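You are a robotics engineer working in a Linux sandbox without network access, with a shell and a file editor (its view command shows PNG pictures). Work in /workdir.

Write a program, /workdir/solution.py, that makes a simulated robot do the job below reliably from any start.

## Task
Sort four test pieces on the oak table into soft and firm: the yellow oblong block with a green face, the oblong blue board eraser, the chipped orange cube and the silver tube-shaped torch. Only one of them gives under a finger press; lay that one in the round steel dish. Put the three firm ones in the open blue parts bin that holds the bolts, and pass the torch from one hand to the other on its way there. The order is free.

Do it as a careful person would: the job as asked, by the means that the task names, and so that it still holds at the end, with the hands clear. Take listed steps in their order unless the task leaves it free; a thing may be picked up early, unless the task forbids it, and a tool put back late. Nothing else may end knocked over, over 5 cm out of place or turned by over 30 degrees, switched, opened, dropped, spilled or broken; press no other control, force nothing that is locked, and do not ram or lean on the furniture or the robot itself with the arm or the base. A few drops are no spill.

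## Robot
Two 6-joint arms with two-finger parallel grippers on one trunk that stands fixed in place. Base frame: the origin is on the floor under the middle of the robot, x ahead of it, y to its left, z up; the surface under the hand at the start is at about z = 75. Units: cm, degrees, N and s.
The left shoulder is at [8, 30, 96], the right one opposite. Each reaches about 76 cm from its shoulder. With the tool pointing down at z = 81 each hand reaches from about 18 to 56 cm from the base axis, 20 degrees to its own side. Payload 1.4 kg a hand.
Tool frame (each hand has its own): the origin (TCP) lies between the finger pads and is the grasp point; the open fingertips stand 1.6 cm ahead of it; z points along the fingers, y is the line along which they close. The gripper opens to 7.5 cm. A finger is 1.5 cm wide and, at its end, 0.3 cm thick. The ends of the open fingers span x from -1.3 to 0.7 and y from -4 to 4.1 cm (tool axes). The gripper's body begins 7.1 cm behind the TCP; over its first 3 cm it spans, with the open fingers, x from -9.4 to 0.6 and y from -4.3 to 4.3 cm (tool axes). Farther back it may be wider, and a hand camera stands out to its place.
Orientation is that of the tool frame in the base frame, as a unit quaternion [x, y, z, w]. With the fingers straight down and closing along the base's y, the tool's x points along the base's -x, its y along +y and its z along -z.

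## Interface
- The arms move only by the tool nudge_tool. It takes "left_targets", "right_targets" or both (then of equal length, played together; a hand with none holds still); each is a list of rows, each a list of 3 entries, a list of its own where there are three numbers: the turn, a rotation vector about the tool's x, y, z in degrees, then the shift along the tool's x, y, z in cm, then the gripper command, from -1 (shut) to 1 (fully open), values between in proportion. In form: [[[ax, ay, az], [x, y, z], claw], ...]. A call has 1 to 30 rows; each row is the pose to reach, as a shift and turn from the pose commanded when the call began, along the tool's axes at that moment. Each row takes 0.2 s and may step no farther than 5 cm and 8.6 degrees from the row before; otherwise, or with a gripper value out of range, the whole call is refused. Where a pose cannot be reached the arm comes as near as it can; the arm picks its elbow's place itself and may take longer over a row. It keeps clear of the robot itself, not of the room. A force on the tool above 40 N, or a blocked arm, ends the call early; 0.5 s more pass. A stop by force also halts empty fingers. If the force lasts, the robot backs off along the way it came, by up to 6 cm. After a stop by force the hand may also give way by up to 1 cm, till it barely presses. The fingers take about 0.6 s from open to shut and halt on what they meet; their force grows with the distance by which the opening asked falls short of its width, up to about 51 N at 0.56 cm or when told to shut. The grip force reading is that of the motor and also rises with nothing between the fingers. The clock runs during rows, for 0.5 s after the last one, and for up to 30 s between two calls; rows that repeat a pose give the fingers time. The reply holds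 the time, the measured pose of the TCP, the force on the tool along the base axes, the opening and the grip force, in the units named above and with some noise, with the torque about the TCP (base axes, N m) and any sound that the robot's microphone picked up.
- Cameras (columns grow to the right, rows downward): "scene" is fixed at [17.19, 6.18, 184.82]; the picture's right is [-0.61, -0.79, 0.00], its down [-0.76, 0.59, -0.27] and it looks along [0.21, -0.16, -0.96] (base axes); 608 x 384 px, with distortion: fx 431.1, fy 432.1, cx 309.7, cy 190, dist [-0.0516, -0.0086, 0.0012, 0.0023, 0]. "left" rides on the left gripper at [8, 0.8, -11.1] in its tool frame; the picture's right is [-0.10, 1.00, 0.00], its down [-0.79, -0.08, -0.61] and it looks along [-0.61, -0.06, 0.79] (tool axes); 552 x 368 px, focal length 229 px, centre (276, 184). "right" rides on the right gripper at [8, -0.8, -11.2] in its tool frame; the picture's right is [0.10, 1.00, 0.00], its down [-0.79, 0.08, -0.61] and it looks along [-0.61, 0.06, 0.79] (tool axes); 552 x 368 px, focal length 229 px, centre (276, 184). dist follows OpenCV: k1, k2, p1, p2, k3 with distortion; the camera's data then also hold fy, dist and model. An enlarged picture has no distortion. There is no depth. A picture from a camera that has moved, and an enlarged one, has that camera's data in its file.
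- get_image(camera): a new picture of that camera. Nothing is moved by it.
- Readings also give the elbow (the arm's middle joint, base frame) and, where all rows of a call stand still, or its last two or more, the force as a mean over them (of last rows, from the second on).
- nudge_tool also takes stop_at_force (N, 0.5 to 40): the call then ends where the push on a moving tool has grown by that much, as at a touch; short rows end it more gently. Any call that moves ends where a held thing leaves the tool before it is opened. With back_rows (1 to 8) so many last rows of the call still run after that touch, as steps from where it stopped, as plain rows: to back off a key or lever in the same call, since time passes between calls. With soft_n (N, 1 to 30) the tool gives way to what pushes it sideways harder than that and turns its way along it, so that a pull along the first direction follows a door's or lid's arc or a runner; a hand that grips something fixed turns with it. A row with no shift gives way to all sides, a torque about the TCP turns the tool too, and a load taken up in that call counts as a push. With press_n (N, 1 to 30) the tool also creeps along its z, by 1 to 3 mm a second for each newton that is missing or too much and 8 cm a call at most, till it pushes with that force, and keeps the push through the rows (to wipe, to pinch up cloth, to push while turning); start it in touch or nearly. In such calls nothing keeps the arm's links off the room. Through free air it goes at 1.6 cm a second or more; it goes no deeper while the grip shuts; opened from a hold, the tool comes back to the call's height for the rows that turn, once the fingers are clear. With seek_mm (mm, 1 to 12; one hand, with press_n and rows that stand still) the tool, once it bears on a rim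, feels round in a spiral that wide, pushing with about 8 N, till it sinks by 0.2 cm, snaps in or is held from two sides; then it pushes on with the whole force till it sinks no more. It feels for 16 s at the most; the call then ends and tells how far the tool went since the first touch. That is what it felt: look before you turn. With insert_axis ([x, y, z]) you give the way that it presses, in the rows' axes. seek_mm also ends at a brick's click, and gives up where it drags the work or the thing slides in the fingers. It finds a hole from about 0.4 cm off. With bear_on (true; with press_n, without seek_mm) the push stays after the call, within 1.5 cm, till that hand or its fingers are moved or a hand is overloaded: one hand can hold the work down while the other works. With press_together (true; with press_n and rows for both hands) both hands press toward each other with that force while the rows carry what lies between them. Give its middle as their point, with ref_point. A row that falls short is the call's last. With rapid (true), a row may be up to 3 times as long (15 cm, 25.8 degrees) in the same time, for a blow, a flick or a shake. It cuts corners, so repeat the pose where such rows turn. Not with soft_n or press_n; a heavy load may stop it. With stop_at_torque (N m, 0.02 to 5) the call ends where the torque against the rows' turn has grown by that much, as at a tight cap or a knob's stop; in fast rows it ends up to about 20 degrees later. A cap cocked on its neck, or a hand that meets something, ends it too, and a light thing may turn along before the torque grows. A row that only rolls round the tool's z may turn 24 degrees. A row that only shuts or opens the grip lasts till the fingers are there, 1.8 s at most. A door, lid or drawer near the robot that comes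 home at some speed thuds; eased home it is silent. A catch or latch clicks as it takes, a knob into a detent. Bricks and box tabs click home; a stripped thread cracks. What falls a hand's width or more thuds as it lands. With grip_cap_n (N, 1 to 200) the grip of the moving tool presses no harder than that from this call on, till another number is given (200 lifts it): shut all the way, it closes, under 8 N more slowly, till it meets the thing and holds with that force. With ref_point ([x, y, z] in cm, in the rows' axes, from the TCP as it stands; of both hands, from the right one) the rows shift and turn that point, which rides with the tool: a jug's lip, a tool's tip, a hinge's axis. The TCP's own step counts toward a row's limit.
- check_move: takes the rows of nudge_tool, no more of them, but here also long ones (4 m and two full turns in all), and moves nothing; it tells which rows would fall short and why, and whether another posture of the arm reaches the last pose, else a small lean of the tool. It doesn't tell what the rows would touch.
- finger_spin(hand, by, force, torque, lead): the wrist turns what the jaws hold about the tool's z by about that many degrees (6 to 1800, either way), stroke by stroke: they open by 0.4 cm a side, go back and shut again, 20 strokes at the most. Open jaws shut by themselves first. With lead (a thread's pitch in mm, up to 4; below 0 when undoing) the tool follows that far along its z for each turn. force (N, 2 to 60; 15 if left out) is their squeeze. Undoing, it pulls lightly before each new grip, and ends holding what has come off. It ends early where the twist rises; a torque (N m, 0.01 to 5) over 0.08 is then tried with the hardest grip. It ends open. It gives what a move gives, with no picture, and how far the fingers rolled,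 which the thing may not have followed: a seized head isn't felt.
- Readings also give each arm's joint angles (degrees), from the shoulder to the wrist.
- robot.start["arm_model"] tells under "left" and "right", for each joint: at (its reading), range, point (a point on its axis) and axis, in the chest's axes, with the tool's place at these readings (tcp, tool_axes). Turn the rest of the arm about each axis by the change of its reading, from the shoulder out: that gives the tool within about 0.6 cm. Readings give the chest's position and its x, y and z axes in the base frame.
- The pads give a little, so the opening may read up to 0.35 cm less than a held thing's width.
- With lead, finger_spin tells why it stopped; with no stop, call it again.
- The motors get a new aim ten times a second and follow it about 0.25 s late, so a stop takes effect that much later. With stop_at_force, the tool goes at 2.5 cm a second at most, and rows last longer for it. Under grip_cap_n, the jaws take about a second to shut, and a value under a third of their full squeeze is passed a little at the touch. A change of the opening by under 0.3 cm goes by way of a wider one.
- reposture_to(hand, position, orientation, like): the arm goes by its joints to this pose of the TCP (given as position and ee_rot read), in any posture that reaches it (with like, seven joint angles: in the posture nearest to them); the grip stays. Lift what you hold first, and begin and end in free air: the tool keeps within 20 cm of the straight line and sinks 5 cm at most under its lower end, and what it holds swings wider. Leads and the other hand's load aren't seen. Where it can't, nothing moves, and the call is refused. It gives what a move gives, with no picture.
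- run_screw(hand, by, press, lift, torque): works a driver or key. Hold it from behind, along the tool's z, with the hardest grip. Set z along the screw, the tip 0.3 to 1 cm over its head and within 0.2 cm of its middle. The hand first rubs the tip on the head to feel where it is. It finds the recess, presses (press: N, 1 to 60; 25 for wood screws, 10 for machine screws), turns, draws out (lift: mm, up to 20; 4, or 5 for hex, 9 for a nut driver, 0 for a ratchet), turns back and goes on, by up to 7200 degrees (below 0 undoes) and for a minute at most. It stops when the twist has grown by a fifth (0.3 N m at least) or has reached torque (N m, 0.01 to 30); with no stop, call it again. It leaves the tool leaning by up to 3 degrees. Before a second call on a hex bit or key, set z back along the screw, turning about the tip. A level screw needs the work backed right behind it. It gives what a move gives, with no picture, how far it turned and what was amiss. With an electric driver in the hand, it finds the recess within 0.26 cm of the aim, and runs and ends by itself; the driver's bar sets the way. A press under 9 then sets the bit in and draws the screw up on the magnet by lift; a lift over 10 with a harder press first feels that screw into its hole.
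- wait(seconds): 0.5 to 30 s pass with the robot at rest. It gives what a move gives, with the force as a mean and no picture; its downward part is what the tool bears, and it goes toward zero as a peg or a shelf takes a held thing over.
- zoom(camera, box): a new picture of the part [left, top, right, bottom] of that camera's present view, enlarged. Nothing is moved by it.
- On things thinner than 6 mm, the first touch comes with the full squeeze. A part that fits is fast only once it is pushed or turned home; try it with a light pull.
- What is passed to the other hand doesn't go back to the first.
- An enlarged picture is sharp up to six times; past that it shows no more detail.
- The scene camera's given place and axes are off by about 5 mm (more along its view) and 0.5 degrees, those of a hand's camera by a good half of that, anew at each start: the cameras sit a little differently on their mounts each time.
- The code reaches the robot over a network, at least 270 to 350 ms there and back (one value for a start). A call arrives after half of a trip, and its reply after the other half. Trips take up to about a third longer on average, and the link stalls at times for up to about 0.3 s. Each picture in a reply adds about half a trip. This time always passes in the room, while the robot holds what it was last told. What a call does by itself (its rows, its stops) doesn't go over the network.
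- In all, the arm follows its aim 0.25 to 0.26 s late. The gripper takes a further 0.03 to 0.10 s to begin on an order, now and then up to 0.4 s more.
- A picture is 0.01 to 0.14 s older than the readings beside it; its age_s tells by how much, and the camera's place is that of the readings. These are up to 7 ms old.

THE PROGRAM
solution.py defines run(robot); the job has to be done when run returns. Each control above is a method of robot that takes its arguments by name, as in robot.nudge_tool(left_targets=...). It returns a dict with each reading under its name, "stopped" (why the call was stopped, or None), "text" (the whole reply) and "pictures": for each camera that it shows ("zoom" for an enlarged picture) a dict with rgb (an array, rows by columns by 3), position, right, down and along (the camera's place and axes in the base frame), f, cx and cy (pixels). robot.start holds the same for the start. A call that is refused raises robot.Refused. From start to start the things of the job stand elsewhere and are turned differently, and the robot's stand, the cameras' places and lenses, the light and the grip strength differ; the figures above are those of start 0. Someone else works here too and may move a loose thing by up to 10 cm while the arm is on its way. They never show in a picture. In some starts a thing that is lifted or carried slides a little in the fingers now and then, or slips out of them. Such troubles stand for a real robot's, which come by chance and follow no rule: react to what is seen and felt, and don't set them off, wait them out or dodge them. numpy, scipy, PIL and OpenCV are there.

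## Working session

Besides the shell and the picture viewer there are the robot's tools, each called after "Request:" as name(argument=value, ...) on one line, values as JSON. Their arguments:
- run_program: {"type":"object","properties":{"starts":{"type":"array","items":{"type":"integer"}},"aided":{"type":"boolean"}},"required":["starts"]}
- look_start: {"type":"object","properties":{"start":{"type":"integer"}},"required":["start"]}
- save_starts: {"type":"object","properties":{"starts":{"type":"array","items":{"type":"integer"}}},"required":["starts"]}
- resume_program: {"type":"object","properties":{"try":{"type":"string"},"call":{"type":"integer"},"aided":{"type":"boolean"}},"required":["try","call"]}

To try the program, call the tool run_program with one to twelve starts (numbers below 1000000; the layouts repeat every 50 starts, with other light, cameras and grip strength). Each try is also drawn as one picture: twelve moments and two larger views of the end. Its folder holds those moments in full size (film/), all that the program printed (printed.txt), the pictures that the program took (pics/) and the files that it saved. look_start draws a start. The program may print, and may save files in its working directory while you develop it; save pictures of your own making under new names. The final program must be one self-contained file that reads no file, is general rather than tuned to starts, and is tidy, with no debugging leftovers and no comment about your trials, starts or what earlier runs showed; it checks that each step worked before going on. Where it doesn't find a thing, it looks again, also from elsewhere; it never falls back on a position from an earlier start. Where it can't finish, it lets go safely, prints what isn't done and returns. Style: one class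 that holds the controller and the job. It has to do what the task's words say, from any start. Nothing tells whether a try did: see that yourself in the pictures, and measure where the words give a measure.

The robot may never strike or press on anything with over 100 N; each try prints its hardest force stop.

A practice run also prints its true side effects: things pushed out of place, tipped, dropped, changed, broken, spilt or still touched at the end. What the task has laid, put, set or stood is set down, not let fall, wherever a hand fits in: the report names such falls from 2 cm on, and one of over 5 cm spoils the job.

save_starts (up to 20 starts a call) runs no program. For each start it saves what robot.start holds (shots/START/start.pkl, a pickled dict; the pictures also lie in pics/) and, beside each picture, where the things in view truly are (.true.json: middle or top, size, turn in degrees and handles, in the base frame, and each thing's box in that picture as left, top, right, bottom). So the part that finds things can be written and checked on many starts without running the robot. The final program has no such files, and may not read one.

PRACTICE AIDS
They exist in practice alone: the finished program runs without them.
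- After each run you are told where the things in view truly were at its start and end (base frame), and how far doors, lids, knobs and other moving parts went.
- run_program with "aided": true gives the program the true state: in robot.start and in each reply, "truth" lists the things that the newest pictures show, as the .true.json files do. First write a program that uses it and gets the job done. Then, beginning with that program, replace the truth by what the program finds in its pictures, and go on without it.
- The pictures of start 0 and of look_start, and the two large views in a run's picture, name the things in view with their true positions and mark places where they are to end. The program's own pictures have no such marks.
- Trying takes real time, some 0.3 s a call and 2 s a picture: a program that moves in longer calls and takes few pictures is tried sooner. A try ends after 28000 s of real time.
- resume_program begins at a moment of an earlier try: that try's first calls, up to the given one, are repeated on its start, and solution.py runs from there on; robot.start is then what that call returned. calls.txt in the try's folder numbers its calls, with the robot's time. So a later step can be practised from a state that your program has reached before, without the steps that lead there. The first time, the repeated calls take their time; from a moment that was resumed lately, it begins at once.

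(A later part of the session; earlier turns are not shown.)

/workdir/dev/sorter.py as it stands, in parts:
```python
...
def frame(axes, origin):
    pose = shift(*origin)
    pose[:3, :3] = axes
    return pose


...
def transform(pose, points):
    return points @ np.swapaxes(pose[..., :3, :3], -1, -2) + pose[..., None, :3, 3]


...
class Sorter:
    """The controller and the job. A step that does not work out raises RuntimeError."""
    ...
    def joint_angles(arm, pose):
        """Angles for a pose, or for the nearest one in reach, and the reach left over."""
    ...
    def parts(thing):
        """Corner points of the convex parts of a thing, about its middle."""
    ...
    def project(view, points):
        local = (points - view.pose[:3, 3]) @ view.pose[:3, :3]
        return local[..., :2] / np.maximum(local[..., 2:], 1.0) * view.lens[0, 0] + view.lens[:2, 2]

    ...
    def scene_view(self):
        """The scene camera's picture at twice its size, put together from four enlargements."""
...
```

```bash
cd /workdir; sed -n 520,980p dev/sorter.py
```

```text
        known = self.paint(self.scene.valid.shape, [
            self.project(self.scene, transform(thing.pose, part))
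            for thing in self.things.values() for part in self.parts(thing)])
        unknown = ~self.scene.colours["oak"] & (cv2.dilate(known, np.ones((13, 13), np.uint8)) == 0)
        self.top = self.paint(self.bare.shape, [np.argwhere(cv2.erode(self.bare, np.ones((5, 5))))[:, ::-1]])
        covered = np.uint8(self.from_above(self.scene, unknown, TABLE + 2) > 0.5) & self.top
        depth = cv2.distanceTransform(cv2.medianBlur(covered, 5), cv2.DIST_L2, 3) * MAP_CELL
        self.clutter = cv2.dilate(np.clip(4 * (depth - 0.5), 0, CLUTTER_HEIGHT), np.ones((25, 25), np.uint8))

    def map_bolts(self):
        """Marks, in the bin's own frame, where something lies on its floor."""
        x, y = combinations(np.arange(-9, 9, 0.1), np.arange(-6, 6, 0.1))
        floor = np.stack([x, y, 0 * x + 1.3 - SIZES["bin"][2] / 2], 1)
        layer = self.from_above(self.scene, ~self.scene.colours["bin"], TABLE + 1.3)
        taken = self.on_map(layer, transform(self.things["bin"].pose, floor)) > 0.5
        taken = np.uint8(taken.reshape(180, 120))
        _, labels = cv2.connectedComponents(cv2.morphologyEx(taken, cv2.MORPH_OPEN, np.ones((4, 4))))
        border = np.concatenate([[0], labels[0], labels[-1], labels[:, 0], labels[:, -1]])
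        self.bolts = cv2.dilate(np.uint8(~np.isin(labels, border)), np.ones((3, 3), np.uint8))

    def floor_under(self, home, points):
        if home is None:
            return TABLE
        level = TABLE + FLOORS[home.name]
        if home.name == "bin":
            local = transform(np.linalg.inv(home.pose), points)[..., :2]
            cells = np.clip((local + (9, 6)) / 0.1, 0, (179, 119)).astype(int)
            level = level + BOLT_HEIGHT * self.bolts[cells[..., 0], cells[..., 1]]
        return level

    def close_up(self, thing):
        """An enlarged view of a thing from the scene camera, or None if it is out of sight."""
        height, width = np.array(self.scene.valid.shape) / 2
        middle = self.project(self.scene, thing.pose[:3, 3]) / 2
        if not (0 < middle[0] < width and 0 < middle[1] < height):
            return None
        scale = self.scene.lens[0, 0] / 2 / np.linalg.norm((thing.pose - self.scene.pose)[:3, 3])
        half = scale * (thing.size[0] / 2 + 8) * np.array([width / height, 1])
        middle = np.clip(middle, half, (width, height) - half)
        box = np.concatenate([middle - half, middle + half]).astype(int).tolist()
        return self.make_view(self.robot.zoom(camera="scene", box=box)["pictures"]["zoom"])

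    def survey(self):
        """Finds everything anew, with the arms out of the way."""
        self.scene = self.scene_view()
        for name in SIZES:
            thing = self.find(name, self.scene)
            if thing and name not in self.placed:
                self.things[name] = thing
            elif name not in self.placed:
                self.things.pop(name, None)
        self.map_table()
        if self.bolts is None:
            self.map_bolts()
            readings, self.readings = self.readings, self.robot.start
            for arm in self.arms:
                self.hand_view(arm, self.robot.start)
            self.readings = readings

    # ---------------------------------------------------------------- planning

    @staticmethod
    def grips(piece):
        """Poses of the tool in a piece's frame, and their costs."""
        if piece.name == "torch":
            along, flip, lean = combinations((-5.5, -4.5, -3.5, 0, 1), (0, 180), range(0, 41, 10))
            cost = ((along - 0.5) / 4) ** 2 + ((lean - 15) / 30) ** 2
            return shift(along) @ turn("z", flip) @ pointing_down(lean), cost
        spare = max(piece.size[0] / 2 - 2.2, 0)
        along, lean = combinations(np.unique(spare * np.array([-1, -0.5, 0, 0.5, 1])),
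                                   (-10, 0, 10, 20, 28, 35, 42, 48))
        cost = (along / 2.5) ** 2 + ((lean - 15) / 30) ** 2
        return shift(along, 0, piece.size[2] / 2 - 0.8) @ pointing_down(lean), cost

    @staticmethod
    def stances(piece):
        """Poses in which a piece may be taken to lie; the jaws square up a small skew."""
        if piece.name == "torch":
            yaw, skew, roll = combinations(0, 0, (-20, -10, 0, 10, 20))
        elif piece.name == "cube":
            yaw, skew, roll = combinations(range(0, 360, 90), range(-20, 21, 10), (-20, -10, 0, 10, 20))
        else:
            yaw, skew, roll = combinations((0, 180), 0, (-8, 0, 8))
        slack = {"torch": 15, "cube": 9, "eraser": 7, "sponge": 4}[piece.name]
        return piece.pose @ turn("z", yaw + skew) @ turn("x", roll), (skew**2 + roll**2) / slack**2

    def spots(self, piece, home):
        """Poses in which a piece can be let go in its home, or on the table, and their costs."""
        balls = self.piece_balls(piece)

        def lowered(poses):
            points = transform(poses, balls[:, :3])
            return shift(z=(self.floor_under(home, points) - points[..., 2] + balls[:, 3]).max(1)) @ poses

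        yaws = range(-45, 45, 15) if piece.name == "cube" else range(-90, 90, 10)
        if home is None:
            x, y, yaw = combinations(np.arange(28, 50, 3), np.arange(-24, 25, 4), yaws)
            poses, cost = shift(x, y) @ turn("z", yaw), np.hypot(x - 38, y) / 8 + np.abs(yaw) / 40
            on_table = self.on_map(self.top, transform(shift(-3) @ poses, balls[:, :3])).all(1)
            poses, cost, wanted, least = lowered(poses[on_table]), cost[on_table], 4.0, 1.5
        else:
            dx, dy, yaw = combinations(0.7 * np.arange(-8, 23), 0.7 * np.arange(-12, 11), yaws)
            x, y = (dx, dy) + (home.name == "bin") * np.array(SLOTS[piece.name])[:, None]
            local = shift(x, y) @ turn("z", yaw)
            inside = (np.abs(transform(local, balls[:, :3])[..., :2]) < np.array(home.size[:2]) / 2).all((1, 2))
            if home.name == "dish":
                cost = np.hypot(dx, dy)
            elif piece.name == "cube":
                cost = np.hypot(dx, dy) / 4
            else:
                cost = np.abs(dx) / 4 + np.abs(dy) + np.abs(yaw) / 10
            poses, cost, wanted, least = lowered(home.pose @ local[inside]), cost[inside], 0.8, 0.2
        gaps = np.min([(self.distance(thing, transform(poses, balls[:, :3])) - balls[:, 3]).min(1)
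                       for thing in self.things.values() if thing.name != piece.name], 0)
        cost = cost + shortfall(gaps, wanted, least) + poses[:, 2, 3] - poses[:, 2, 3].min()
        best = np.argsort(cost)[:min(120, np.isfinite(cost).sum())]
        round_ = piece.name == "torch"
        index, flip, pitch, roll = combinations(
            best, range(0, 360, 90 if piece.name == "cube" else 180),
            np.arange(-2, 3) * min(10, 60 / piece.size[0]), range(-40, 41, 8) if round_ else range(-16, 17, 8))
        index = index.astype(int)
        tipped = lowered(poses[index] @ turn("z", flip) @ turn("y", pitch) @ turn("x", roll))
        fall = np.maximum(tipped[:, 2, 3] - poses[index, 2, 3], 0)
        return tipped, cost[index] + 2 * fall + (pitch / 15) ** 2 + (roll / (60 if round_ else 15)) ** 2

    def best_pose(self, arm, piece, poses, costs, opening):
        """The cheapest of some tool poses, counting reach and clearance: (cost, pose)."""
        costs = costs + np.maximum(self.strain(arm, poses), self.strain(arm, shift(z=3.5) @ poses))
        order, balls, best = np.argsort(costs), self.hand_balls(opening), (np.inf, None)
        for batch in np.array_split(order, len(order) // 100 + 1):
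            if not len(batch) or costs[batch[0]] >= best[0]:
                break
            totals = costs[batch] + 4 * shortfall(self.clearance(poses[batch], balls, piece.name), 1.1, 0.25)
            if totals.min() < best[0]:
                best = totals.min(), poses[batch[totals.argmin()]]
        return best

    def take_pose(self, arm, piece, grip):
        """The best way to take a lying piece with a grip: (cost, pose, opening)."""
        poses, costs = self.stances(piece)
        options = []
        for extra, play in ((0, 2.6), (1, 1.4)):
            opening = min(self.grip_width(piece) + play, FULL_OPENING)
            options.append((*self.best_pose(arm, piece, poses @ grip, costs + extra, opening), opening))
        return min(options, key=lambda option: option[0])

    def release_opening(self, piece):
        return min(self.grip_width(piece) + 0.9, FULL_OPENING)

    def lay_pose(self, arm, piece, grip, spots):
        return self.best_pose(arm, piece, spots[0] @ grip, spots[1], self.release_opening(piece))

    def plan_carry(self, piece, home, arms):
        """The hand and the grip that best suit both taking a piece and laying it down."""
        spots, best = self.spots(piece, home), Record(cost=np.inf)
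        options = [(cost + self.take_pose(arm, piece, grip)[0], arm, grip)
                   for arm in arms for grip, cost in zip(*self.grips(piece))]
        for cost, arm, grip in sorted(options, key=lambda option: option[0]):
            if not len(spots[1]) or cost + spots[1].min() >= best.cost:
                break
            cost += self.lay_pose(arm, piece, grip, spots)[0]
            if cost < best.cost:
                best = Record(cost=cost, arm=arm, grip=grip)
        return best

    def gap_between(self, balls, pose, others):
        """The least gap between two sets of balls, the second of them at a pose."""
        gaps = cdist(balls[:, :3], transform(pose, others[:, :3]))
        return (gaps - balls[:, 3:] - others[:, 3]).min()

    def plan_meeting(self, giver, piece, grip, next_grip):
        """Where the hands can meet on the torch: (cost, giver's pose, taker's pose in its frame)."""
        taker, best = self.other(giver), (np.inf, None, None)
        if abs(grip[0, 3] - next_grip[0, 3]) < 4:
            return best
        shut, wide = self.hand_balls(self.grip_width(piece)), self.hand_balls(FULL_OPENING)
        x, y, z, yaw, roll = combinations((32, 36, 40, 44), (-6, 0, 6), (10, 13, 17),
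                                          range(0, 360, 15), range(-105, 106, 15))
        torch = shift(x, y, TABLE + z) @ turn("z", yaw) @ turn("x", roll)
        costs = (z / 5 + np.abs(y) / 12 + self.strain(giver, torch @ grip)
                 + np.abs(x - self.things["bin"].pose[0, 3] + 18) / 4)
        torch, costs = torch[np.isfinite(costs)], costs[np.isfinite(costs)]
        for apart in range(135, 226, 15):
            hold = turn("x", apart) @ next_grip
            relative = np.linalg.inv(grip) @ hold
            gap = min(min(self.gap_between(shut, relative @ shift(z=-back), wide if back else shut),
                          self.gap_between(wide, shift(z=back) @ relative, shut)) for back in (0, 0.1, 2))
            totals = costs + 3 * shortfall(gap, 2.2, 1.2) + self.strain(taker, torch @ hold)
            totals += self.strain(taker, torch @ hold @ shift(z=-5))
            totals += self.strain(giver, torch @ grip @ shift(z=-5))
            for index in np.argsort(totals)[:150]:
                if totals[index] >= best[0]:
                    break
                hands = torch[index] @ np.array([grip, hold])[:, None] @ shift(z=np.array([0, -7]))
                if (self.clearance(hands, wide, piece.name).min() > 2.5
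                        and self.clearance(torch[index], self.piece_balls(piece), piece.name) > 3):
                    best = totals[index], torch[index] @ grip, hold
        return best

    def taker_grips(self, taker, piece):
        """The grips with which a hand can lay the torch in the bin, cheapest first."""
        spots = self.spots(piece, self.things["bin"])
        options = [(cost + self.lay_pose(taker, piece, grip, spots)[0], grip)
                   for grip, cost in zip(*self.grips(piece))]
        return sorted((option for option in options if np.isfinite(option[0])), key=lambda option: option[0])

    def plan_relay(self, piece):
        """The hand and the grip that take the torch so that the other hand can bin it."""
        best = Record(cost=np.inf)
        for giver in self.arms:
            takes = [(cost + self.take_pose(giver, piece, grip)[0], grip)
                     for grip, cost in zip(*self.grips(piece))]
            if not any(np.isfinite(cost) for cost, _ in takes):
                continue
            pairs = [(first + second, grip, next_grip)
                     for second, next_grip in self.taker_grips(self.other(giver), piece)
                     for first, grip in takes if abs(grip[0, 3] - next_grip[0, 3]) >= 4]
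            for cost, grip, next_grip in sorted(pairs, key=lambda pair: pair[0])[:30]:
                if cost + 3.5 >= best.cost:
                    break
                cost += self.plan_meeting(giver, piece, grip, next_grip)[0]
                if cost < best.cost:
                    best = Record(cost=cost, arm=giver, grip=grip)
        return best

    def load_balls(self, arm):
        """The outline of a hand together with what it holds, in the tool's frame."""
        balls = self.hand_balls(max(self.width(arm), arm.opening))
        if arm.piece is None:
            return balls
        load = self.piece_balls(arm.piece)
        load[:, :3] = transform(np.linalg.inv(arm.grip), load[:, :3])
        return np.vstack([balls, load])

    def plan_route(self, arm, goal):
        """A path that rises no higher than it must, goes across and comes down on the goal."""
        start, other = self.aimed_pose(arm), self.other(arm)
        ends = self.joint_angles(arm, displaced(np.array([start, goal]), -arm.error))[0]
        across = displaced(self.tool_pose(arm, np.linspace(*ends, 40)), arm.error)
        across[:, :3, 3] = np.linspace(start[:3, 3], goal[:3, 3], 40)
        balls, other_balls = self.load_balls(arm), self.load_balls(other)
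        best, best_room = None, -np.inf
        for rise, aside in zip(*combinations(range(0, 21, 2), (0, 8))):
            cruise = shift(y=aside * arm.side * np.sin(np.linspace(0, np.pi, 40))) @ across
            cruise[:, 2, 3] = np.maximum(cruise[:, 2, 3], cruise[:, 2, 3].min() + rise)
            path = np.vstack([line(start, cruise[0], 6), cruise, line(cruise[-1], goal, 6)])
            path = displaced(self.within_reach(arm, displaced(path, -arm.error)), arm.error)
            gaps = np.minimum(self.clearance(path, balls, arm.piece and arm.piece.name),
                              [self.gap_between(other_balls, pose, balls)
                               for pose in np.linalg.inv(self.true_pose(other)) @ path])
            gone, to_go = (np.linalg.norm(difference(path, end) / (1, 1, 1, 8, 8, 8), axis=1)
                           for end in path[[0, -1]])
            room = (gaps - np.minimum(3, np.minimum(gaps[0] + gone / 4, gaps[-1] + to_go / 4))).min()
            if room > best_room + 0.1:
                best, best_room = path, room
            if room > -0.3:
                break
        return best

    # ---------------------------------------------------------------- moving

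    def command(self, arm, poses, openings=None, **options):
        """One call that takes a hand through commanded poses."""
        steps = np.linalg.inv(arm.aim) @ poses
        openings = np.broadcast_to(arm.opening if openings is None else openings, len(steps))
        rows = [[Rotation.from_matrix(step[:3, :3]).as_rotvec(degrees=True).tolist(),
                 step[:3, 3].tolist(), float(np.clip(2 * opening / FULL_OPENING - 1, -1, 1))]
                for step, opening in zip(steps, openings)]
        self.readings = self.robot.nudge_tool(**{arm.name + "_targets": rows}, **options)
        arm.aim, trouble = poses[-1], self.readings["stopped"]
        if np.linalg.norm(difference(arm.aim, self.read_pose(arm.name))[:3]) > 5:
            trouble = trouble or "it fell short"
        if trouble:
            arm.aim, arm.lag = self.read_pose(arm.name), np.zeros(6)
        if arm.piece and self.width(arm) < 0.8:
            trouble, arm.piece = f"the {arm.piece.name} slipped out", None
        if trouble:
            raise RuntimeError(f"{arm.name} hand: {trouble}")

    def follow(self, arm, path, pace):
        """Follows a path on the map at `pace` cm a row, easing in and out."""
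        path = self.within_reach(arm, displaced(displaced(path, -arm.error), arm.lag))
        path = np.vstack([arm.aim[None], path])
        steps = difference(path[1:], path[:-1])
        lengths = 1e-6 + np.maximum(np.linalg.norm(steps[:, :3], axis=1) / pace,
                                    np.linalg.norm(steps[:, 3:], axis=1) / min(8, 2.5 * pace))
        marks = np.append(0, np.cumsum(lengths))
        calls = int(np.ceil(marks[-1] / 21))
        count = int(np.ceil(marks[-1] / calls)) + 2
        speeds = np.minimum(3, np.minimum(np.arange(count) + 1, count - np.arange(count)))
        for call in range(calls):
            along = (call + np.cumsum(speeds) / speeds.sum()) * marks[-1] / calls
            place = np.interp(along, marks, np.arange(len(marks)))
            index = np.minimum(place.astype(int), len(steps) - 1)
            self.command(arm, displaced(path[index], steps[index] * (place - index)[:, None]))

    def glide(self, arm, goal, pace=1.2):
        self.follow(arm, line(self.aimed_pose(arm), goal), pace)

    def travel(self, arm, goal):
        self.follow(arm, self.plan_route(arm, goal), 2.8 if arm.piece else 4.0)

    def settle(self, arm, goal, tolerance=0.25):
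        """Works off the sag and the friction that keep a hand from its goal."""
        goal = displaced(self.within_reach(arm, displaced(goal, -arm.error)), arm.error)
        for _ in range(5):
            miss = difference(goal, self.true_pose(arm))
            sideways = abs(miss[:3] @ goal[:3, 1])
            if max(np.linalg.norm(miss[:3]), 2 * sideways, np.linalg.norm(miss[3:]) / 5) < tolerance:
                return
            limit = np.array([2, 2, 3, 5, 5, 5])
            trail = difference(self.aimed_pose(arm), self.true_pose(arm))
            arm.lag = np.clip(arm.lag + 0.8 * trail, -limit, limit)
            self.glide(arm, goal)

    def open_to(self, arm, opening, rows=3):
        openings = np.linspace(self.width(arm), opening, rows + 1)[1:]
        arm.opening, arm.piece = opening, None
        self.command(arm, np.array([arm.aim] * rows), openings)

    def squeeze(self, arm, force):
        arm.opening = 0.0
        self.command(arm, arm.aim[None], grip_cap_n=force)
        return self.width(arm)

    def park(self, arm):
        if np.linalg.norm(difference(self.aimed_pose(arm), arm.rest)[:3]) > 4:
            self.travel(arm, arm.rest)

    # ---------------------------------------------------------------- handling

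    def confirm(self, arm, thing):
        """Looks from a hand whether a thing still lies where it was found."""
        view = self.hand_view(arm)
        seen = self.fit_lying(thing, [view], 0.01)
        return seen

    def pick(self, arm, piece, grip):
        """Takes a piece from where it lies and presses it to tell whether it is soft."""
        _, goal, arm.opening = self.take_pose(arm, piece, grip)
        self.travel(arm, shift(z=8) @ goal)
        self.confirm(arm, piece)
        above = shift(z=3.8) @ goal
        self.glide(arm, above)
        self.settle(arm, above)
        self.confirm(arm, piece)
        self.settle(arm, above)
        self.glide(arm, goal, 0.8)
        self.settle(arm, goal, 0.4)
        light = self.squeeze(arm, LIGHT_PRESS)
        hard = self.squeeze(arm, HARD_PRESS)
        if not -1.6 < light - self.grip_width(piece) < 1.0 or hard < 2:
            raise RuntimeError(f"the fingers did not close well on the {piece.name}")
        self.soft[piece.name] = min(light, self.grip_width(piece)) - hard > SOFT_GIVE
        if not self.soft[piece.name]:
            self.squeeze(arm, FULL_PRESS)
        arm.piece, arm.grip = piece, self.squared(grip, np.linalg.inv(goal) @ self.true_pose(arm))
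        self.glide(arm, shift(z=5) @ goal)
        self.settle(arm, shift(z=5) @ goal, 1.0)

    @staticmethod
    def squared(grip, miss):
        """A grip that was missed by a little, after the jaws have squared the piece up."""
        return grip @ shift(miss[0, 3], 0, miss[2, 3]) @ turn("y", difference(miss, np.eye(4))[4])

    def check_hold(self, arm):
        """Looks how the piece sits in the fingers now."""
        view, tool = self.hand_view(arm), self.true_pose(arm)
        piece = Record(name=arm.piece.name, size=arm.piece.size, pose=tool @ np.linalg.inv(arm.grip))
        self.close_up(piece)
        return view

    def hand_over(self, giver):
        """Passes the torch to the other hand, which it returns."""
        taker, piece = self.other(giver), giver.piece
        self.check_hold(giver)
        best = np.inf
        for cost, next_grip in self.taker_grips(taker, piece):
            if cost + 3 < best:
                extra, *meeting = self.plan_meeting(giver, piece, giver.grip, next_grip)
                if cost + extra < best:
                    best, (offer, hold) = cost + extra, meeting
        if not np.isfinite(best):
            raise RuntimeError("the hands cannot meet with this grip on the torch")
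        self.travel(giver, offer)
        self.check_hold(giver)
        self.settle(giver, offer, 0.6)
        goal = self.true_pose(giver) @ np.linalg.inv(giver.grip) @ hold
        taker.opening = FULL_OPENING
        self.travel(taker, goal @ shift(z=-7))
        self.hand_view(taker)
        self.settle(taker, goal @ shift(z=-7), 0.5)
        self.glide(taker, goal)
        self.settle(taker, goal, 0.3)
        self.squeeze(taker, HARD_PRESS)
        if abs(self.squeeze(taker, FULL_PRESS) - self.grip_width(piece)) > 0.6:
            raise RuntimeError("the other hand did not get hold of the torch")
        goal = self.true_pose(giver) @ np.linalg.inv(giver.grip) @ hold
        upright = turn("x", np.degrees(np.arctan2(-hold[1, 2], -hold[2, 2]))) @ hold
        taker.piece, taker.grip = piece, self.squared(upright, np.linalg.inv(goal) @ self.true_pose(taker))
        self.open_to(giver, FULL_OPENING, 5)
        self.torch_taker = taker
        giver.lag = np.zeros(6)
        self.glide(giver, offer @ shift(z=-7))
        self.park(giver)
        self.settle(taker, goal, 1.0)
        return taker

    def lay(self, arm, home):
        """Sets the held piece down in its home, or on the table, and lets go of it."""
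        piece = arm.piece
        spots = self.spots(piece, home)
        _, goal = self.lay_pose(arm, piece, arm.grip, spots)
        if goal is None:
            raise RuntimeError(f"no room to lay the {piece.name} down with this grip")
        self.travel(arm, shift(z=9) @ goal)
        self.check_hold(arm)
        self.settle(arm, shift(z=9) @ goal, 0.6)
        for height in (5, 1.5):
            self.glide(arm, shift(z=height) @ goal)
            self.settle(arm, shift(z=height) @ goal, 0.35)
        self.glide(arm, shift(z=-0.4) @ goal, 0.5)
        self.open_to(arm, self.release_opening(piece), 4)
        self.things[piece.name] = Record(name=piece.name, size=piece.size, pose=goal @ np.linalg.inv(arm.grip))
        self.placed[piece.name] = home.name
        out = np.array([0, 0, 1]) - goal[2, 1] * goal[:3, 1]
        arm.lag = np.zeros(6)
        self.follow(arm, np.array([shift(*3 * out) @ goal, shift(*3 * out) @ shift(z=7) @ goal]), 1.2)
        self.hand_view(arm)

    # ---------------------------------------------------------------- the job

    def sort_piece(self, name):
        piece = self.things[name]
        view = self.close_up(piece)
        piece = self.things[name] = self.fit_lying(piece, [view])
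        home = self.things["dish" if self.soft.get(name, name == "sponge") else "bin"]
        plan = self.plan_relay(piece) if name == "torch" else self.plan_carry(piece, home, self.arms)
        if not np.isfinite(plan.cost):
            raise RuntimeError(f"no way to take the {name}")
        arm = plan.arm
        self.pick(arm, piece, plan.grip)
        if name == "torch":
            arm = self.hand_over(arm)
        self.lay(arm, self.things["dish" if self.soft[name] else "bin"])

    def run(self):
        for name in PIECES:
            for arm in self.arms:
                self.park(arm)
            self.survey()
            self.sort_piece(name)
        for arm in self.arms:
            self.park(arm)
        self.survey()


def run(robot):
    Sorter(robot).run()
```

Request:
run_program(starts=[0], aided=true)

```text
start 0: the program ran to its end; ended at 66 s after 39 calls; force stops 0; side effects: none; picture: runs/006_start0/film.png
truly, at the start (base frame, cm): sponge middle [30.0, -25.4, 76.6]; parts dish top [56.2, -29.0, 76.4], turned 110.0 degrees; torch middle [48.1, 24.4, 77.2], turned 147.0 degrees; blue parts bin top [55.0, 3.0, 75.2], turned -90.0 degrees; board eraser middle [32.8, -1.0, 76.5], turned -142.0 degrees; chipped orange cube middle [26.5, -10.5, 76.5], turned -11.0 degrees; hex key middle [54.5, 39.0, 75.2], turned -86.0 degrees; turntable power switch middle [35.2, -50.0, 82.3], turned to 0.0 degrees (shut 0.0, open 60.0); steel parts dish middle [56.2, -29.0, 77.1], turned 110.0 degrees; green practice cube middle [54.3, 49.7, 76.8], turned -88.0 degrees; bolt middle [50.4, 3.0, 76.2], turned -90.0 degrees; bolt middle [53.6, 3.0, 76.2], turned -90.0 degrees; blue parts bin middle [55.0, 3.0, 79.5], turned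 -90.0 degrees; blue practice cube middle [54.3, 53.5, 76.8], turned -90.0 degrees; turntable mode switch middle [35.2, -55.5, 82.3], turned to 0.0 degrees (shut 0.0, open 60.0); bolt middle [56.8, 3.0, 76.2], turned -90.0 degrees
truly, at the end (base frame, cm): sponge middle [56.6, -28.9, 78.0]; parts dish top [56.2, -29.0, 76.4], turned 110.0 degrees; torch middle [48.1, 24.4, 77.2], turned 147.0 degrees; blue parts bin top [55.0, 3.0, 75.2], turned -90.0 degrees; board eraser middle [32.8, -1.0, 76.5], turned -142.0 degrees; chipped orange cube middle [26.5, -10.5, 76.5], turned -11.0 degrees; turntable mode switch middle [35.2, -55.5, 82.3], turned to 0.0 degrees (shut 0.0, open 60.0); turntable power switch middle [35.2, -50.0, 82.3], turned to 0.0 degrees (shut 0.0, open 60.0); turntable speed switch middle [35.2, -61.0, 82.3], turned to 0.0 degrees (shut 0.0, open 60.0); turntable reset button middle [35.2, -66.5, 81.7], slid to -0.0 (shut 0.0, open 0.3); turntable start button middle [35.2, -72.0, 81.7], slid to -0.0 (shut 0.0, open 0.3); turntable disc middle [49.5, -61.0, 82.2], turned to 0.0 degrees (shut 0.0, open 360.0); hex key middle [54.5, 39.0, 75.2], turned -86.0 degrees; green practice cube middle [54.3, 49.7, 76.8], turned -88.0 degrees; blue practice cube middle [54.3, 53.5, 76.8], turned -90.0 degrees; red practice cube middle [54.3, 57.3, 76.8], turned -92.0 degrees
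truly, parts that move: turntable power switch turns from 0 (shut) to 60 (open) degrees: 0 at the start, 0 to 0 on the way, 0 at the end; turntable mode switch turns from 0 (shut) to 60 (open) degrees: 0 at the start, 0 to 0 on the way, 0 at the end; turntable speed switch turns from 0 (shut) to 60 (open) degrees: 0 at the start, 0 to 0 on the way, 0 at the end; turntable reset button slides from 0 (shut) to 3 (open) mm: -0 at the start, -0 to -0 on the way, -0 at the end; turntable start button slides from 0 (shut) to 3 (open) mm: -0 at the start, -0 to -0 on the way, -0 at the end; turntable disc turns from 0 (shut) to 360 (open) degrees: 0 at the start, 0 to 0 on the way, 0 at the end
CRASH  displaced(path[index], steps[index] * (place - index)[:, None]))
    ~~~~~~~~~~~~^^^^^^^^^^^^^^^^^^^^^^^^^^^^^^^^^^^^^^^^^^^^^^^^^^^^^^^^^^^^^^^^^^^^^^
  File "/workdir/dev/sorter.py", line 797, in command
    raise RuntimeError(f"{arm.name} hand: {trouble}")
RuntimeError: left hand: it fell short
```

```bash
cd /workdir; cat runs/006_start0/log.txt | cut -c1-220; tail -5 runs/006_start0/calls.txt | cut -c1-300
```

```text
  1    3.1  travel l [17.43 54.46 98.99] miss [-0.1 -0.4 -0.1 -0.4  0.2 -0.5] lag [0. 0. 0.] n 1 Fz -2.4
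  2    6.5  travel r [ 17.43 -54.48  98.99] miss [ 0.   0.3 -0.   0.6 -0.1  0.5] lag [0. 0. 0.] n 1 Fz 0.3
  2    6.5  survey
  6    6.5    look l [-0.85 -0.32  0.41  1.39  1.31 -1.81] (np.int64(192), 247) [1, 1]
  6    6.5    look r [-0.39 -0.6  -0.04 -1.12 -0.62  2.7 ] (np.int64(214), 255) [1, 0]
  6    6.5     sponge [ 29.6  -25.85  76.6 ] 73 6.6 0.93 [30.0, -25.4, 76.6] None None
  6    6.5     cube [ 25.75 -10.9   76.5 ] -8 3.0 0.71 [54.3, 57.3, 76.8] -92.0 0
  6    6.5     eraser [31.95 -1.35 76.5 ] 38 5.0 0.82 [32.8, -1.0, 76.5] -142.0 0
  6    6.5     bin [56.25  2.8  79.5 ] 180 14.0 0.62 [55.0, 3.0, 79.5] -90.0 0
  6    6.5     dish [ 55.8  -29.15  77.1 ] -21 14.8 0.86 [56.2, -29.0, 77.1] 110.0 0
  6    6.5  sort_piece sponge
  7    6.5    fit sponge [-0.08  0.08  0.    0.    0.    3.  ] [0.95]
  7    6.5    plan_carry sponge 0.4 right [0.  0.  0.8] [ 0.34  0.   -0.94]
  7    6.5    pick right sponge [0.  0.  0.8]
  8   16.8      travel r [ 29.5 -25.9  85.4] miss [-0.5 -0.2 -0.2 -0.1  0.6 -0.8] lag [0. 0. 0.] n 1 Fz -0.7
  9   16.8      look r [-0.31 -1.04  0.47 -0.84 -1.17  2.65] (np.int64(47), 49) [2, 1]
  9   16.8      fit sponge [ 0.17 -0.06  0.    0.    0.   -0.5 ] [0.97]
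 10   19.5      glide r [ 29.5 -25.9  81.2] miss [ 0.2  0.   0.2  0.3 -0.5 -0. ] lag [0. 0. 0.] n 1 Fz 2.8
 11   20.9      settle r [ 29.5 -25.9  81.2] miss [-0.1  0.  -0.1  0.   0.2  0.1] lag [-0.2 -0.  -0.2] n 1 Fz -0.1
 12   20.9      look r [-0.24 -0.66  0.02 -1.32 -1.3   2.51] (np.int64(38), 49) [3, 2]
 12   20.9      fit sponge [ 0.27 -0.04  0.    0.    0.   -0.5 ] [0.94]
 16   27.1      settle r [ 29.5 -25.9  81.2] miss [-0.1 -0.1 -0.  -0.1  0.1  0.3] lag [0.4 0.  0.3] n 4 Fz -1.9
 17   29.2      glide r [ 29.5 -25.9  77.4] miss [ 0.6  0.   0.5  0.1 -1.   0.3] lag [0.4 0.  0.3] n 1 Fz 1.4
 18   30.6      settle r [ 29.5 -25.9  77.4] miss [ 0.1 -0.   0.1 -0.  -0.4  0. ] lag [-0.1  0.  -0.1] n 1 Fz 3.1
 19   32.6      squeeze r 4 5.98 1.9 [ 29.6  -25.91  77.45] [29.9, -25.4, 76.6] None None
 20   33.6      squeeze r 14 5.07 5.4 [ 29.61 -25.94  77.46] [29.9, -25.4, 76.6] None None
 21   36.0      glide r [ 29.5 -25.9  82.4] miss [-0.3 -0.1 -0.4 -0.2  0.6  0. ] lag [-0.1  0.  -0.1] n 1 Fz -2.2 [29.5, -25.5, 80.7] None None
 21   36.0      settle r [ 29.5 -25.9  82.4] miss [-0.3 -0.1 -0.4 -0.2  0.6  0. ] lag [-0.1  0.  -0.1] n 0 Fz -2.2 [29.5, -25.5, 80.7] None None
 21   36.0    lay right dish
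 22   39.3      travel r [ 55.79 -29.15  87.46] miss [-0.2  0.3  0.1  0.7 -0.4  0.5] lag [-0.1  0.  -0.1] n 1 Fz -1.1 [55.7, -28.1, 86.3] None None
 23   39.3      look r [-0.6  -0.13  0.07 -1.6  -0.22  2.39] (np.int64(93), 106) [3, 2]
 25   41.8      settle r [ 55.79 -29.15  87.46] miss [-0.1  0.1  0.1 -0.1  0.3 -0.2] lag [ 0.1 -0.2 -0.2] n 1 Fz -0.4 [56.2, -28.8, 86.2] None None
 26   43.8      glide r [ 55.79 -29.15  83.46] miss [ 0.3  0.1  0.6 -0.1 -0.3 -0.2] lag [ 0.1 -0.2 -0.2] n 1 Fz 2.4 [56.5, -28.8, 82.7] None None
 27   45.2      settle r [ 55.79 -29.15  83.46] miss [-0.   0.  -0.1 -0.1 -0.  -0.2] lag [-0.2 -0.2 -0.7] n 1 Fz 1.7 [56.2, -28.9, 82.0] None None
 28   47.0      glide r [ 55.79 -29.15  79.96] miss [ 0.   0.   0.1 -0.1 -0.3 -0.2] lag [-0.2 -0.2 -0.7] n 1 Fz 1.7 [56.3, -28.9, 78.7] None None
 28   47.0      settle r [ 55.79 -29.15  79.96] miss [ 0.   0.   0.1 -0.1 -0.3 -0.2] lag [-0.2 -0.2 -0.7] n 0 Fz 1.7 [56.3, -28.9, 78.7] None None
 29   49.0      glide r [ 55.79 -29.15  78.06] miss [ 0.3  0.   1.  -0.  -0.8 -0.2] lag [-0.2 -0.2 -0.7] n 1 Fz 5.1 [56.5, -28.9, 78.1] None None
 30   51.6      open_to r 7.5 7.51 0.0 [ 56.13 -29.14  78.7 ] [56.6, -28.9, 78.0] None None
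 32   54.8      look r [-0.61 -0.24  0.03 -1.53 -0.06  2.39] (np.int64(125), 136) [4, 3]
 33   59.1  travel r [ 17.43 -54.48  98.99] miss [ 0.   0.2 -0.2 -0.2 -0.2  0.2] lag [0. 0. 0.] n 1 Fz -3.2
 33   59.1  survey
 37   59.1     sponge [ 55.8  -29.15  77.6 ] 19 6.6 0.71 [56.6, -28.9, 78.0] None None
 37   59.1     cube [ 25.75 -11.    76.5 ] 4 3.0 0.72 [54.3, 49.7, 76.8] -88.0 0
 37   59.1     eraser [31.95 -1.35 76.5 ] 38 5.0 0.82 [32.8, -1.0, 76.5] -142.0 0
 37   59.1     bin [56.25  2.8  79.5 ] 180 14.0 0.62 [55.0, 3.0, 79.5] -90.0 0
 37   59.1  sort_piece cube
 38   59.1    fit cube [  0.2   -0.01   0.     0.     0.   -16.  ] [0.81]
 38   59.1    plan_carry cube 3.3 left [0.  0.  0.7] [ 0.74  0.   -0.67]
 38   59.1    pick left cube [0.  0.  0.7]
 39   65.7      EXTRA [('left hand out of reach, approached as far as the arm can', "row 7 (row 7: the arm would meet the robot's body; short by 1.8 cm and 5.0 degrees)")]
 39   65.7  Traceback (most recent call last):
  File "/workdir/dev/wrap.py", line 59, in main
    sorter.run(Spy())
    ~~~~~~~~~~^^^^^^^
  File "/workdir/dev/sorter.py", line 978, in run
    Sorter(robot).run()
    ~~~~~~~~~~~~~~~~~^^
  File "/workdir/dev/sorter.py", line 971, in run
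    self.sort_piece(name)
    ~~~~~~~~~~~~~~~^^^^^^
  File "/workdir/dev/wrap.py", line 36, in f
    try:r=g(S,*a,**k)
          ~^^^^^^^^^^
  File "/workdir/dev/sorter.py", line 961, in sort_piece
    self.pick(arm, piece, plan.grip)
    ~~~~~~~~~^^^^^^^^^^^^^^^^^^^^^^^
  File "/workdir/dev/wrap.py", line 36, in f
    try:r=g(S,*a,**k)
          ~^^^^^^^^^^
  File "/workdir/dev/sorter.py", line 860, in pick
    self.travel(arm, shift(z=8) @ goal)
    ~~~~~~~~~~~^^^^^^^^^^^^^^^^^^^^^^^^
  File "/workdir/dev/wrap.py", line 36, in f
    try:r=g(S,*a,**k)
          ~^^^^^^^^^^
  File "/workdir/dev/sorter.py", line 820, in travel
    self.follow(arm, self.plan_route(arm, goal), 2.8 if arm.piece else 4.0)
    ~~~~~~~~~~~^^^^^^^^^^^^^^^^^^^^^^^^^^^^^^^^^^^^^^^^^^^^^^^^^^^^^^^^^^^^
  File "/workdir/dev/sorter.py", line 814, in follow
    self.command(arm, displaced(path[index], steps[index] * (place - index)[:, None]))
    ~~~~~~~~~~~~^^^^^^^^^^^^^^^^^^^^^^^^^^^^^^^^^^^^^^^^^^^^^^^^^^^^^^^^^^^^^^^^^^^^^^
  File "/workdir/dev/sorter.py", line 797, in command
    raise RuntimeError(f"{arm.name} hand: {trouble}")
RuntimeError: left hand: it fell short

 39   65.7  real 131
35 59.8 s zoom
36 60.2 s zoom
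37 60.7 s zoom
38 62.8 s zoom
39 65.7 s nudge_tool
```

View /workdir/runs/006_start0/film.png

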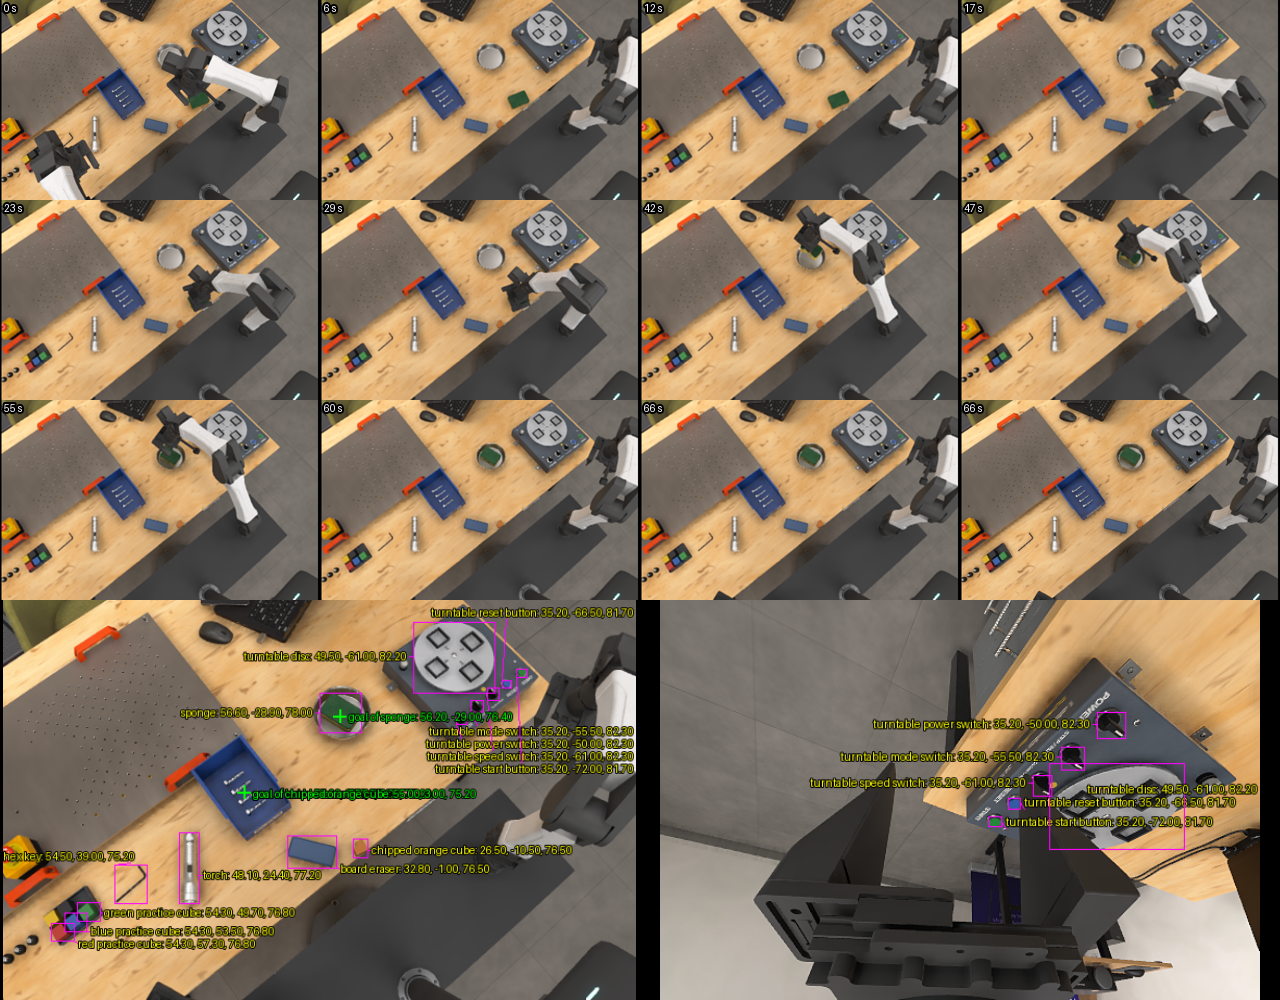

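```bash
cd /workdir; cat dev/t_find2.py; cat dev/mont.py; cat > dev/rl.py <<'E'
import sys,pickle
sys.path.insert(0,'/workdir/dev')
import numpy as np,cv2,sorter
from sorter import *
np.set_printoptions(precision=2,suppress=True,linewidth=200)
class Replay:
    def __init__(s,start,calls,i=0):s.start=start;s.calls=calls;s.i=i
    def __getattr__(s,n):
        def f(**k):
            while s.calls[s.i][0]!=n:s.i+=1
            s.i+=1;return s.calls[s.i-1][2]
        return f
def load(run):
    start,calls,marks=pickle.load(open(f'/workdir/runs/{run}/log.pkl','rb'))
    return Sorter(Replay(start,calls)),calls,marks
def draw(S,view,things,im=None):
    im=view.rgb.copy() if im is None else im
    for t in things:
        for p in S.parts(t):
            cv2.polylines(im,[cv2.convexHull(np.int32(S.project(view,transform(t.pose,p))*16))],True,(255,0,255),1,shift=4)
    return im
COL=dict(oak=(90,70,50),dark=(0,0,0),dish=(128,128,128),torch=(255,255,255),sponge=(0,220,0),cube=(255,120,0),eraser=(0,220,255),bin=(0,0,255))
def masks(view):
    im=np.full(view.valid.shape+(3,),(120,0,60),np.uint8)
    for k,c in COL.items():
        if k in view.colours:im[view.colours[k]]=c
    im[~view.valid]//=3
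    return im
def save(n,im):cv2.imwrite(f'/workdir/view/{n}.png',im[...,::-1])
E
python3 - <<'E'
import sys;sys.path.insert(0,'dev')
from rl import *
S,calls,marks=load('006_start0')
v=S.scene_view()
save('a',np.vstack([v.rgb[100:650,200:1100],masks(v)[100:650,200:1100]]))
n,k,o=calls[-1]
print(o['text'][:900])
a=S.arms[0]
print(S.joint_angles(a,a.rest),a.limits)
for r in k['left_targets'][:10]:
    p=a.rest@frame(Rotation.from_rotvec(r[0],degrees=True).as_matrix(),r[1]);print(p[:3,3],S.joint_angles(a,p)[0])
E
```

```text
import sys,os,time;sys.path.insert(0,'dev')
from sorter import *;from truth import *;from mont import mont
np.set_printoptions(precision=2,suppress=True,linewidth=170)
NM={'sponge':'sponge','eraser':'board eraser','cube':'chipped orange cube','torch':'torch','bin':'blue parts bin','dish':'steel parts dish'}
def draw(S,v,things):
    im=np.ascontiguousarray(v.rgb[...,::-1])
    for t in things:
        for p in S.parts(t):cv2.polylines(im,[cv2.convexHull(np.int32(S.project(v,transform(t.pose,p))*16))],True,(255,0,255),1,cv2.LINE_AA,4)
    return im
if __name__=='__main__':
  for s in sys.argv[1:]:
    d=pickle.load(open(f'shots/{s}/start.pkl','rb'));S=Sorter(Record(start=d));T=truth(s)
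    c=d['pictures']['scene'];K=np.array([[c['f'],0,c['cx']-.5],[0,c['fy'],c['cy']-.5],[0,0,1]]);K2=np.array([[2*c['f'],0,2*c['cx']-.5],[0,2*c['f'],2*c['cy']-.5],[0,0,1]])
    m=cv2.initUndistortRectifyMap(K,c['dist'],None,K2,(1216,768),cv2.CV_32F)
    v=S.make_view(dict(c,f=2*c['f'],cx=2*c['cx'],cy=2*c['cy'],rgb=cv2.remap(c['rgb'],*m,cv2.INTER_CUBIC)))
    t0=time.time();o=s;off=None
    for n in['bin','dish','sponge','eraser','cube','torch']:
        t=S.find(n,v);tr=T.get(NM[n])
        if t is None:o+=f' |{n} NONE';continue
        o+=f' |{n[:2]} {S.likeness(t,v):.2f}'
        if tr:
            e=t.pose[:2,3]-tr['centre'][:2]
            if off is None:off=e
            per={'cube':90,'eraser':180}.get(n,360)
            o+=f' {np.hypot(*(e-off)):.1f}'
            if n not in('sponge','dish'):o+=f" {(np.degrees(np.arctan2(t.pose[1,0],t.pose[0,0]))-tr['yaw']-90*(n=='bin')+per/2)%per-per/2:.0f}"
            if t.size!=SIZES[n]:o+=' SIDE'
    print(o,round(time.time()-t0,1))
import pickle,sys,cv2,numpy as np
def mont(ims,cols):
    h=max(i.shape[0] for i in ims);w=max(i.shape[1] for i in ims)
    rows=(len(ims)+cols-1)//cols
    o=np.zeros((rows*h,cols*w,3),np.uint8)
    for k,i in enumerate(ims):
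        o[k//cols*h:k//cols*h+i.shape[0],k%cols*w:k%cols*w+i.shape[1]]=i
    return o
if __name__=='__main__':
    cam=sys.argv[1];ims=[]
    for s in sys.argv[3:]:
        d=pickle.load(open(f'shots/{s}/start.pkl','rb'))
        im=np.ascontiguousarray(d['pictures'][cam]['rgb'][...,::-1])
        cv2.putText(im,s,(5,25),0,0.9,(0,0,255),2);ims.append(im)
    cv2.imwrite(sys.argv[2],mont(ims,3))
time_s: 65.7
left_position: [19.8, 37.49, 95.39]
left_ee_rot: [-0.201, 0.963, -0.007, 0.178]
left_ft_force: [0.7, 3.8, 2.7]
left_ft_torque: [-0.03, 0.01, -0.05]
left_gripper_width: 5.61
left_finger_force: 0.1
left_joint angles: [-34.9, -35.0, 0.0, 134.6, 61.7, 81.3, -9.9]
left_elbow: [-4.81, 22.51, 117.62]
left hand out of reach, approached as far as the arm can: row 7 (row 7: the arm would meet the robot's body; short by 1.8 cm and 5.0 degrees)
right_position: [18.08, -54.15, 98.78]
right_ee_rot: [0.552, 0.829, -0.047, 0.08]
right_ft_force: [-1.2, 2.5, -1.1]
right_ft_torque: [-0.05, -0.02, -0.04]
right_gripper_width: 7.51
right_finger_force: 0.0
right_joint angles: [-64.0, -0.8, 0.0, 102.7, 67.3, 90.0, 3.4]
right_elbow: [6.69, -31.5, 122.39]
left joints allow a turn about the tool's z of: [110.0, 0.0]
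chest position: [0.02, -0.01, 95.99]
chest axes: [[1.0, 0.0, 0.0], [0.0, 1.0, 0.0], [0
(array([65.  , -2.11, 89.74, 80.37,  0.  ,  0.  ]), np.float64(15.026263338475786)) [[-160.5   160.5 ]
 [ -87.91  118.09]
 [ -11.86  161.14]
 [ -73.97  102.03]
 [ -88.     88.  ]
 [-118.    118.  ]]
[17.58 53.41 98.76] [63.94 -4.45 92.48 79.53  0.71  1.41]
[17.89 51.3  98.3 ] [61.61 -9.03 97.59 78.18  2.11  4.03]
[18.34 48.15 97.61] [ 57.54 -15.64 104.37  76.85   4.13   7.35]
[18.79 45.   96.93] [ 52.54 -21.95 110.24  76.14   5.96   9.75]
[19.24 41.87 96.25] [ 46.3  -27.91 115.31  75.78   7.46  10.93]
[19.69 38.75 95.56] [ 38.5  -33.39 119.67  75.39   8.44  10.59]
[20.14 35.63 94.88] [ 28.88 -38.15 123.39  74.56   8.69   8.52]
[20.59 32.51 94.21] [ 17.49 -41.82 126.55  72.86   8.05   4.85]
[21.03 29.41 93.53] [  5.03 -43.97 129.21  70.     6.62   0.32]
[21.48 26.31 92.85] [ -7.26 -44.27 131.38  65.88   4.85  -3.87]
```

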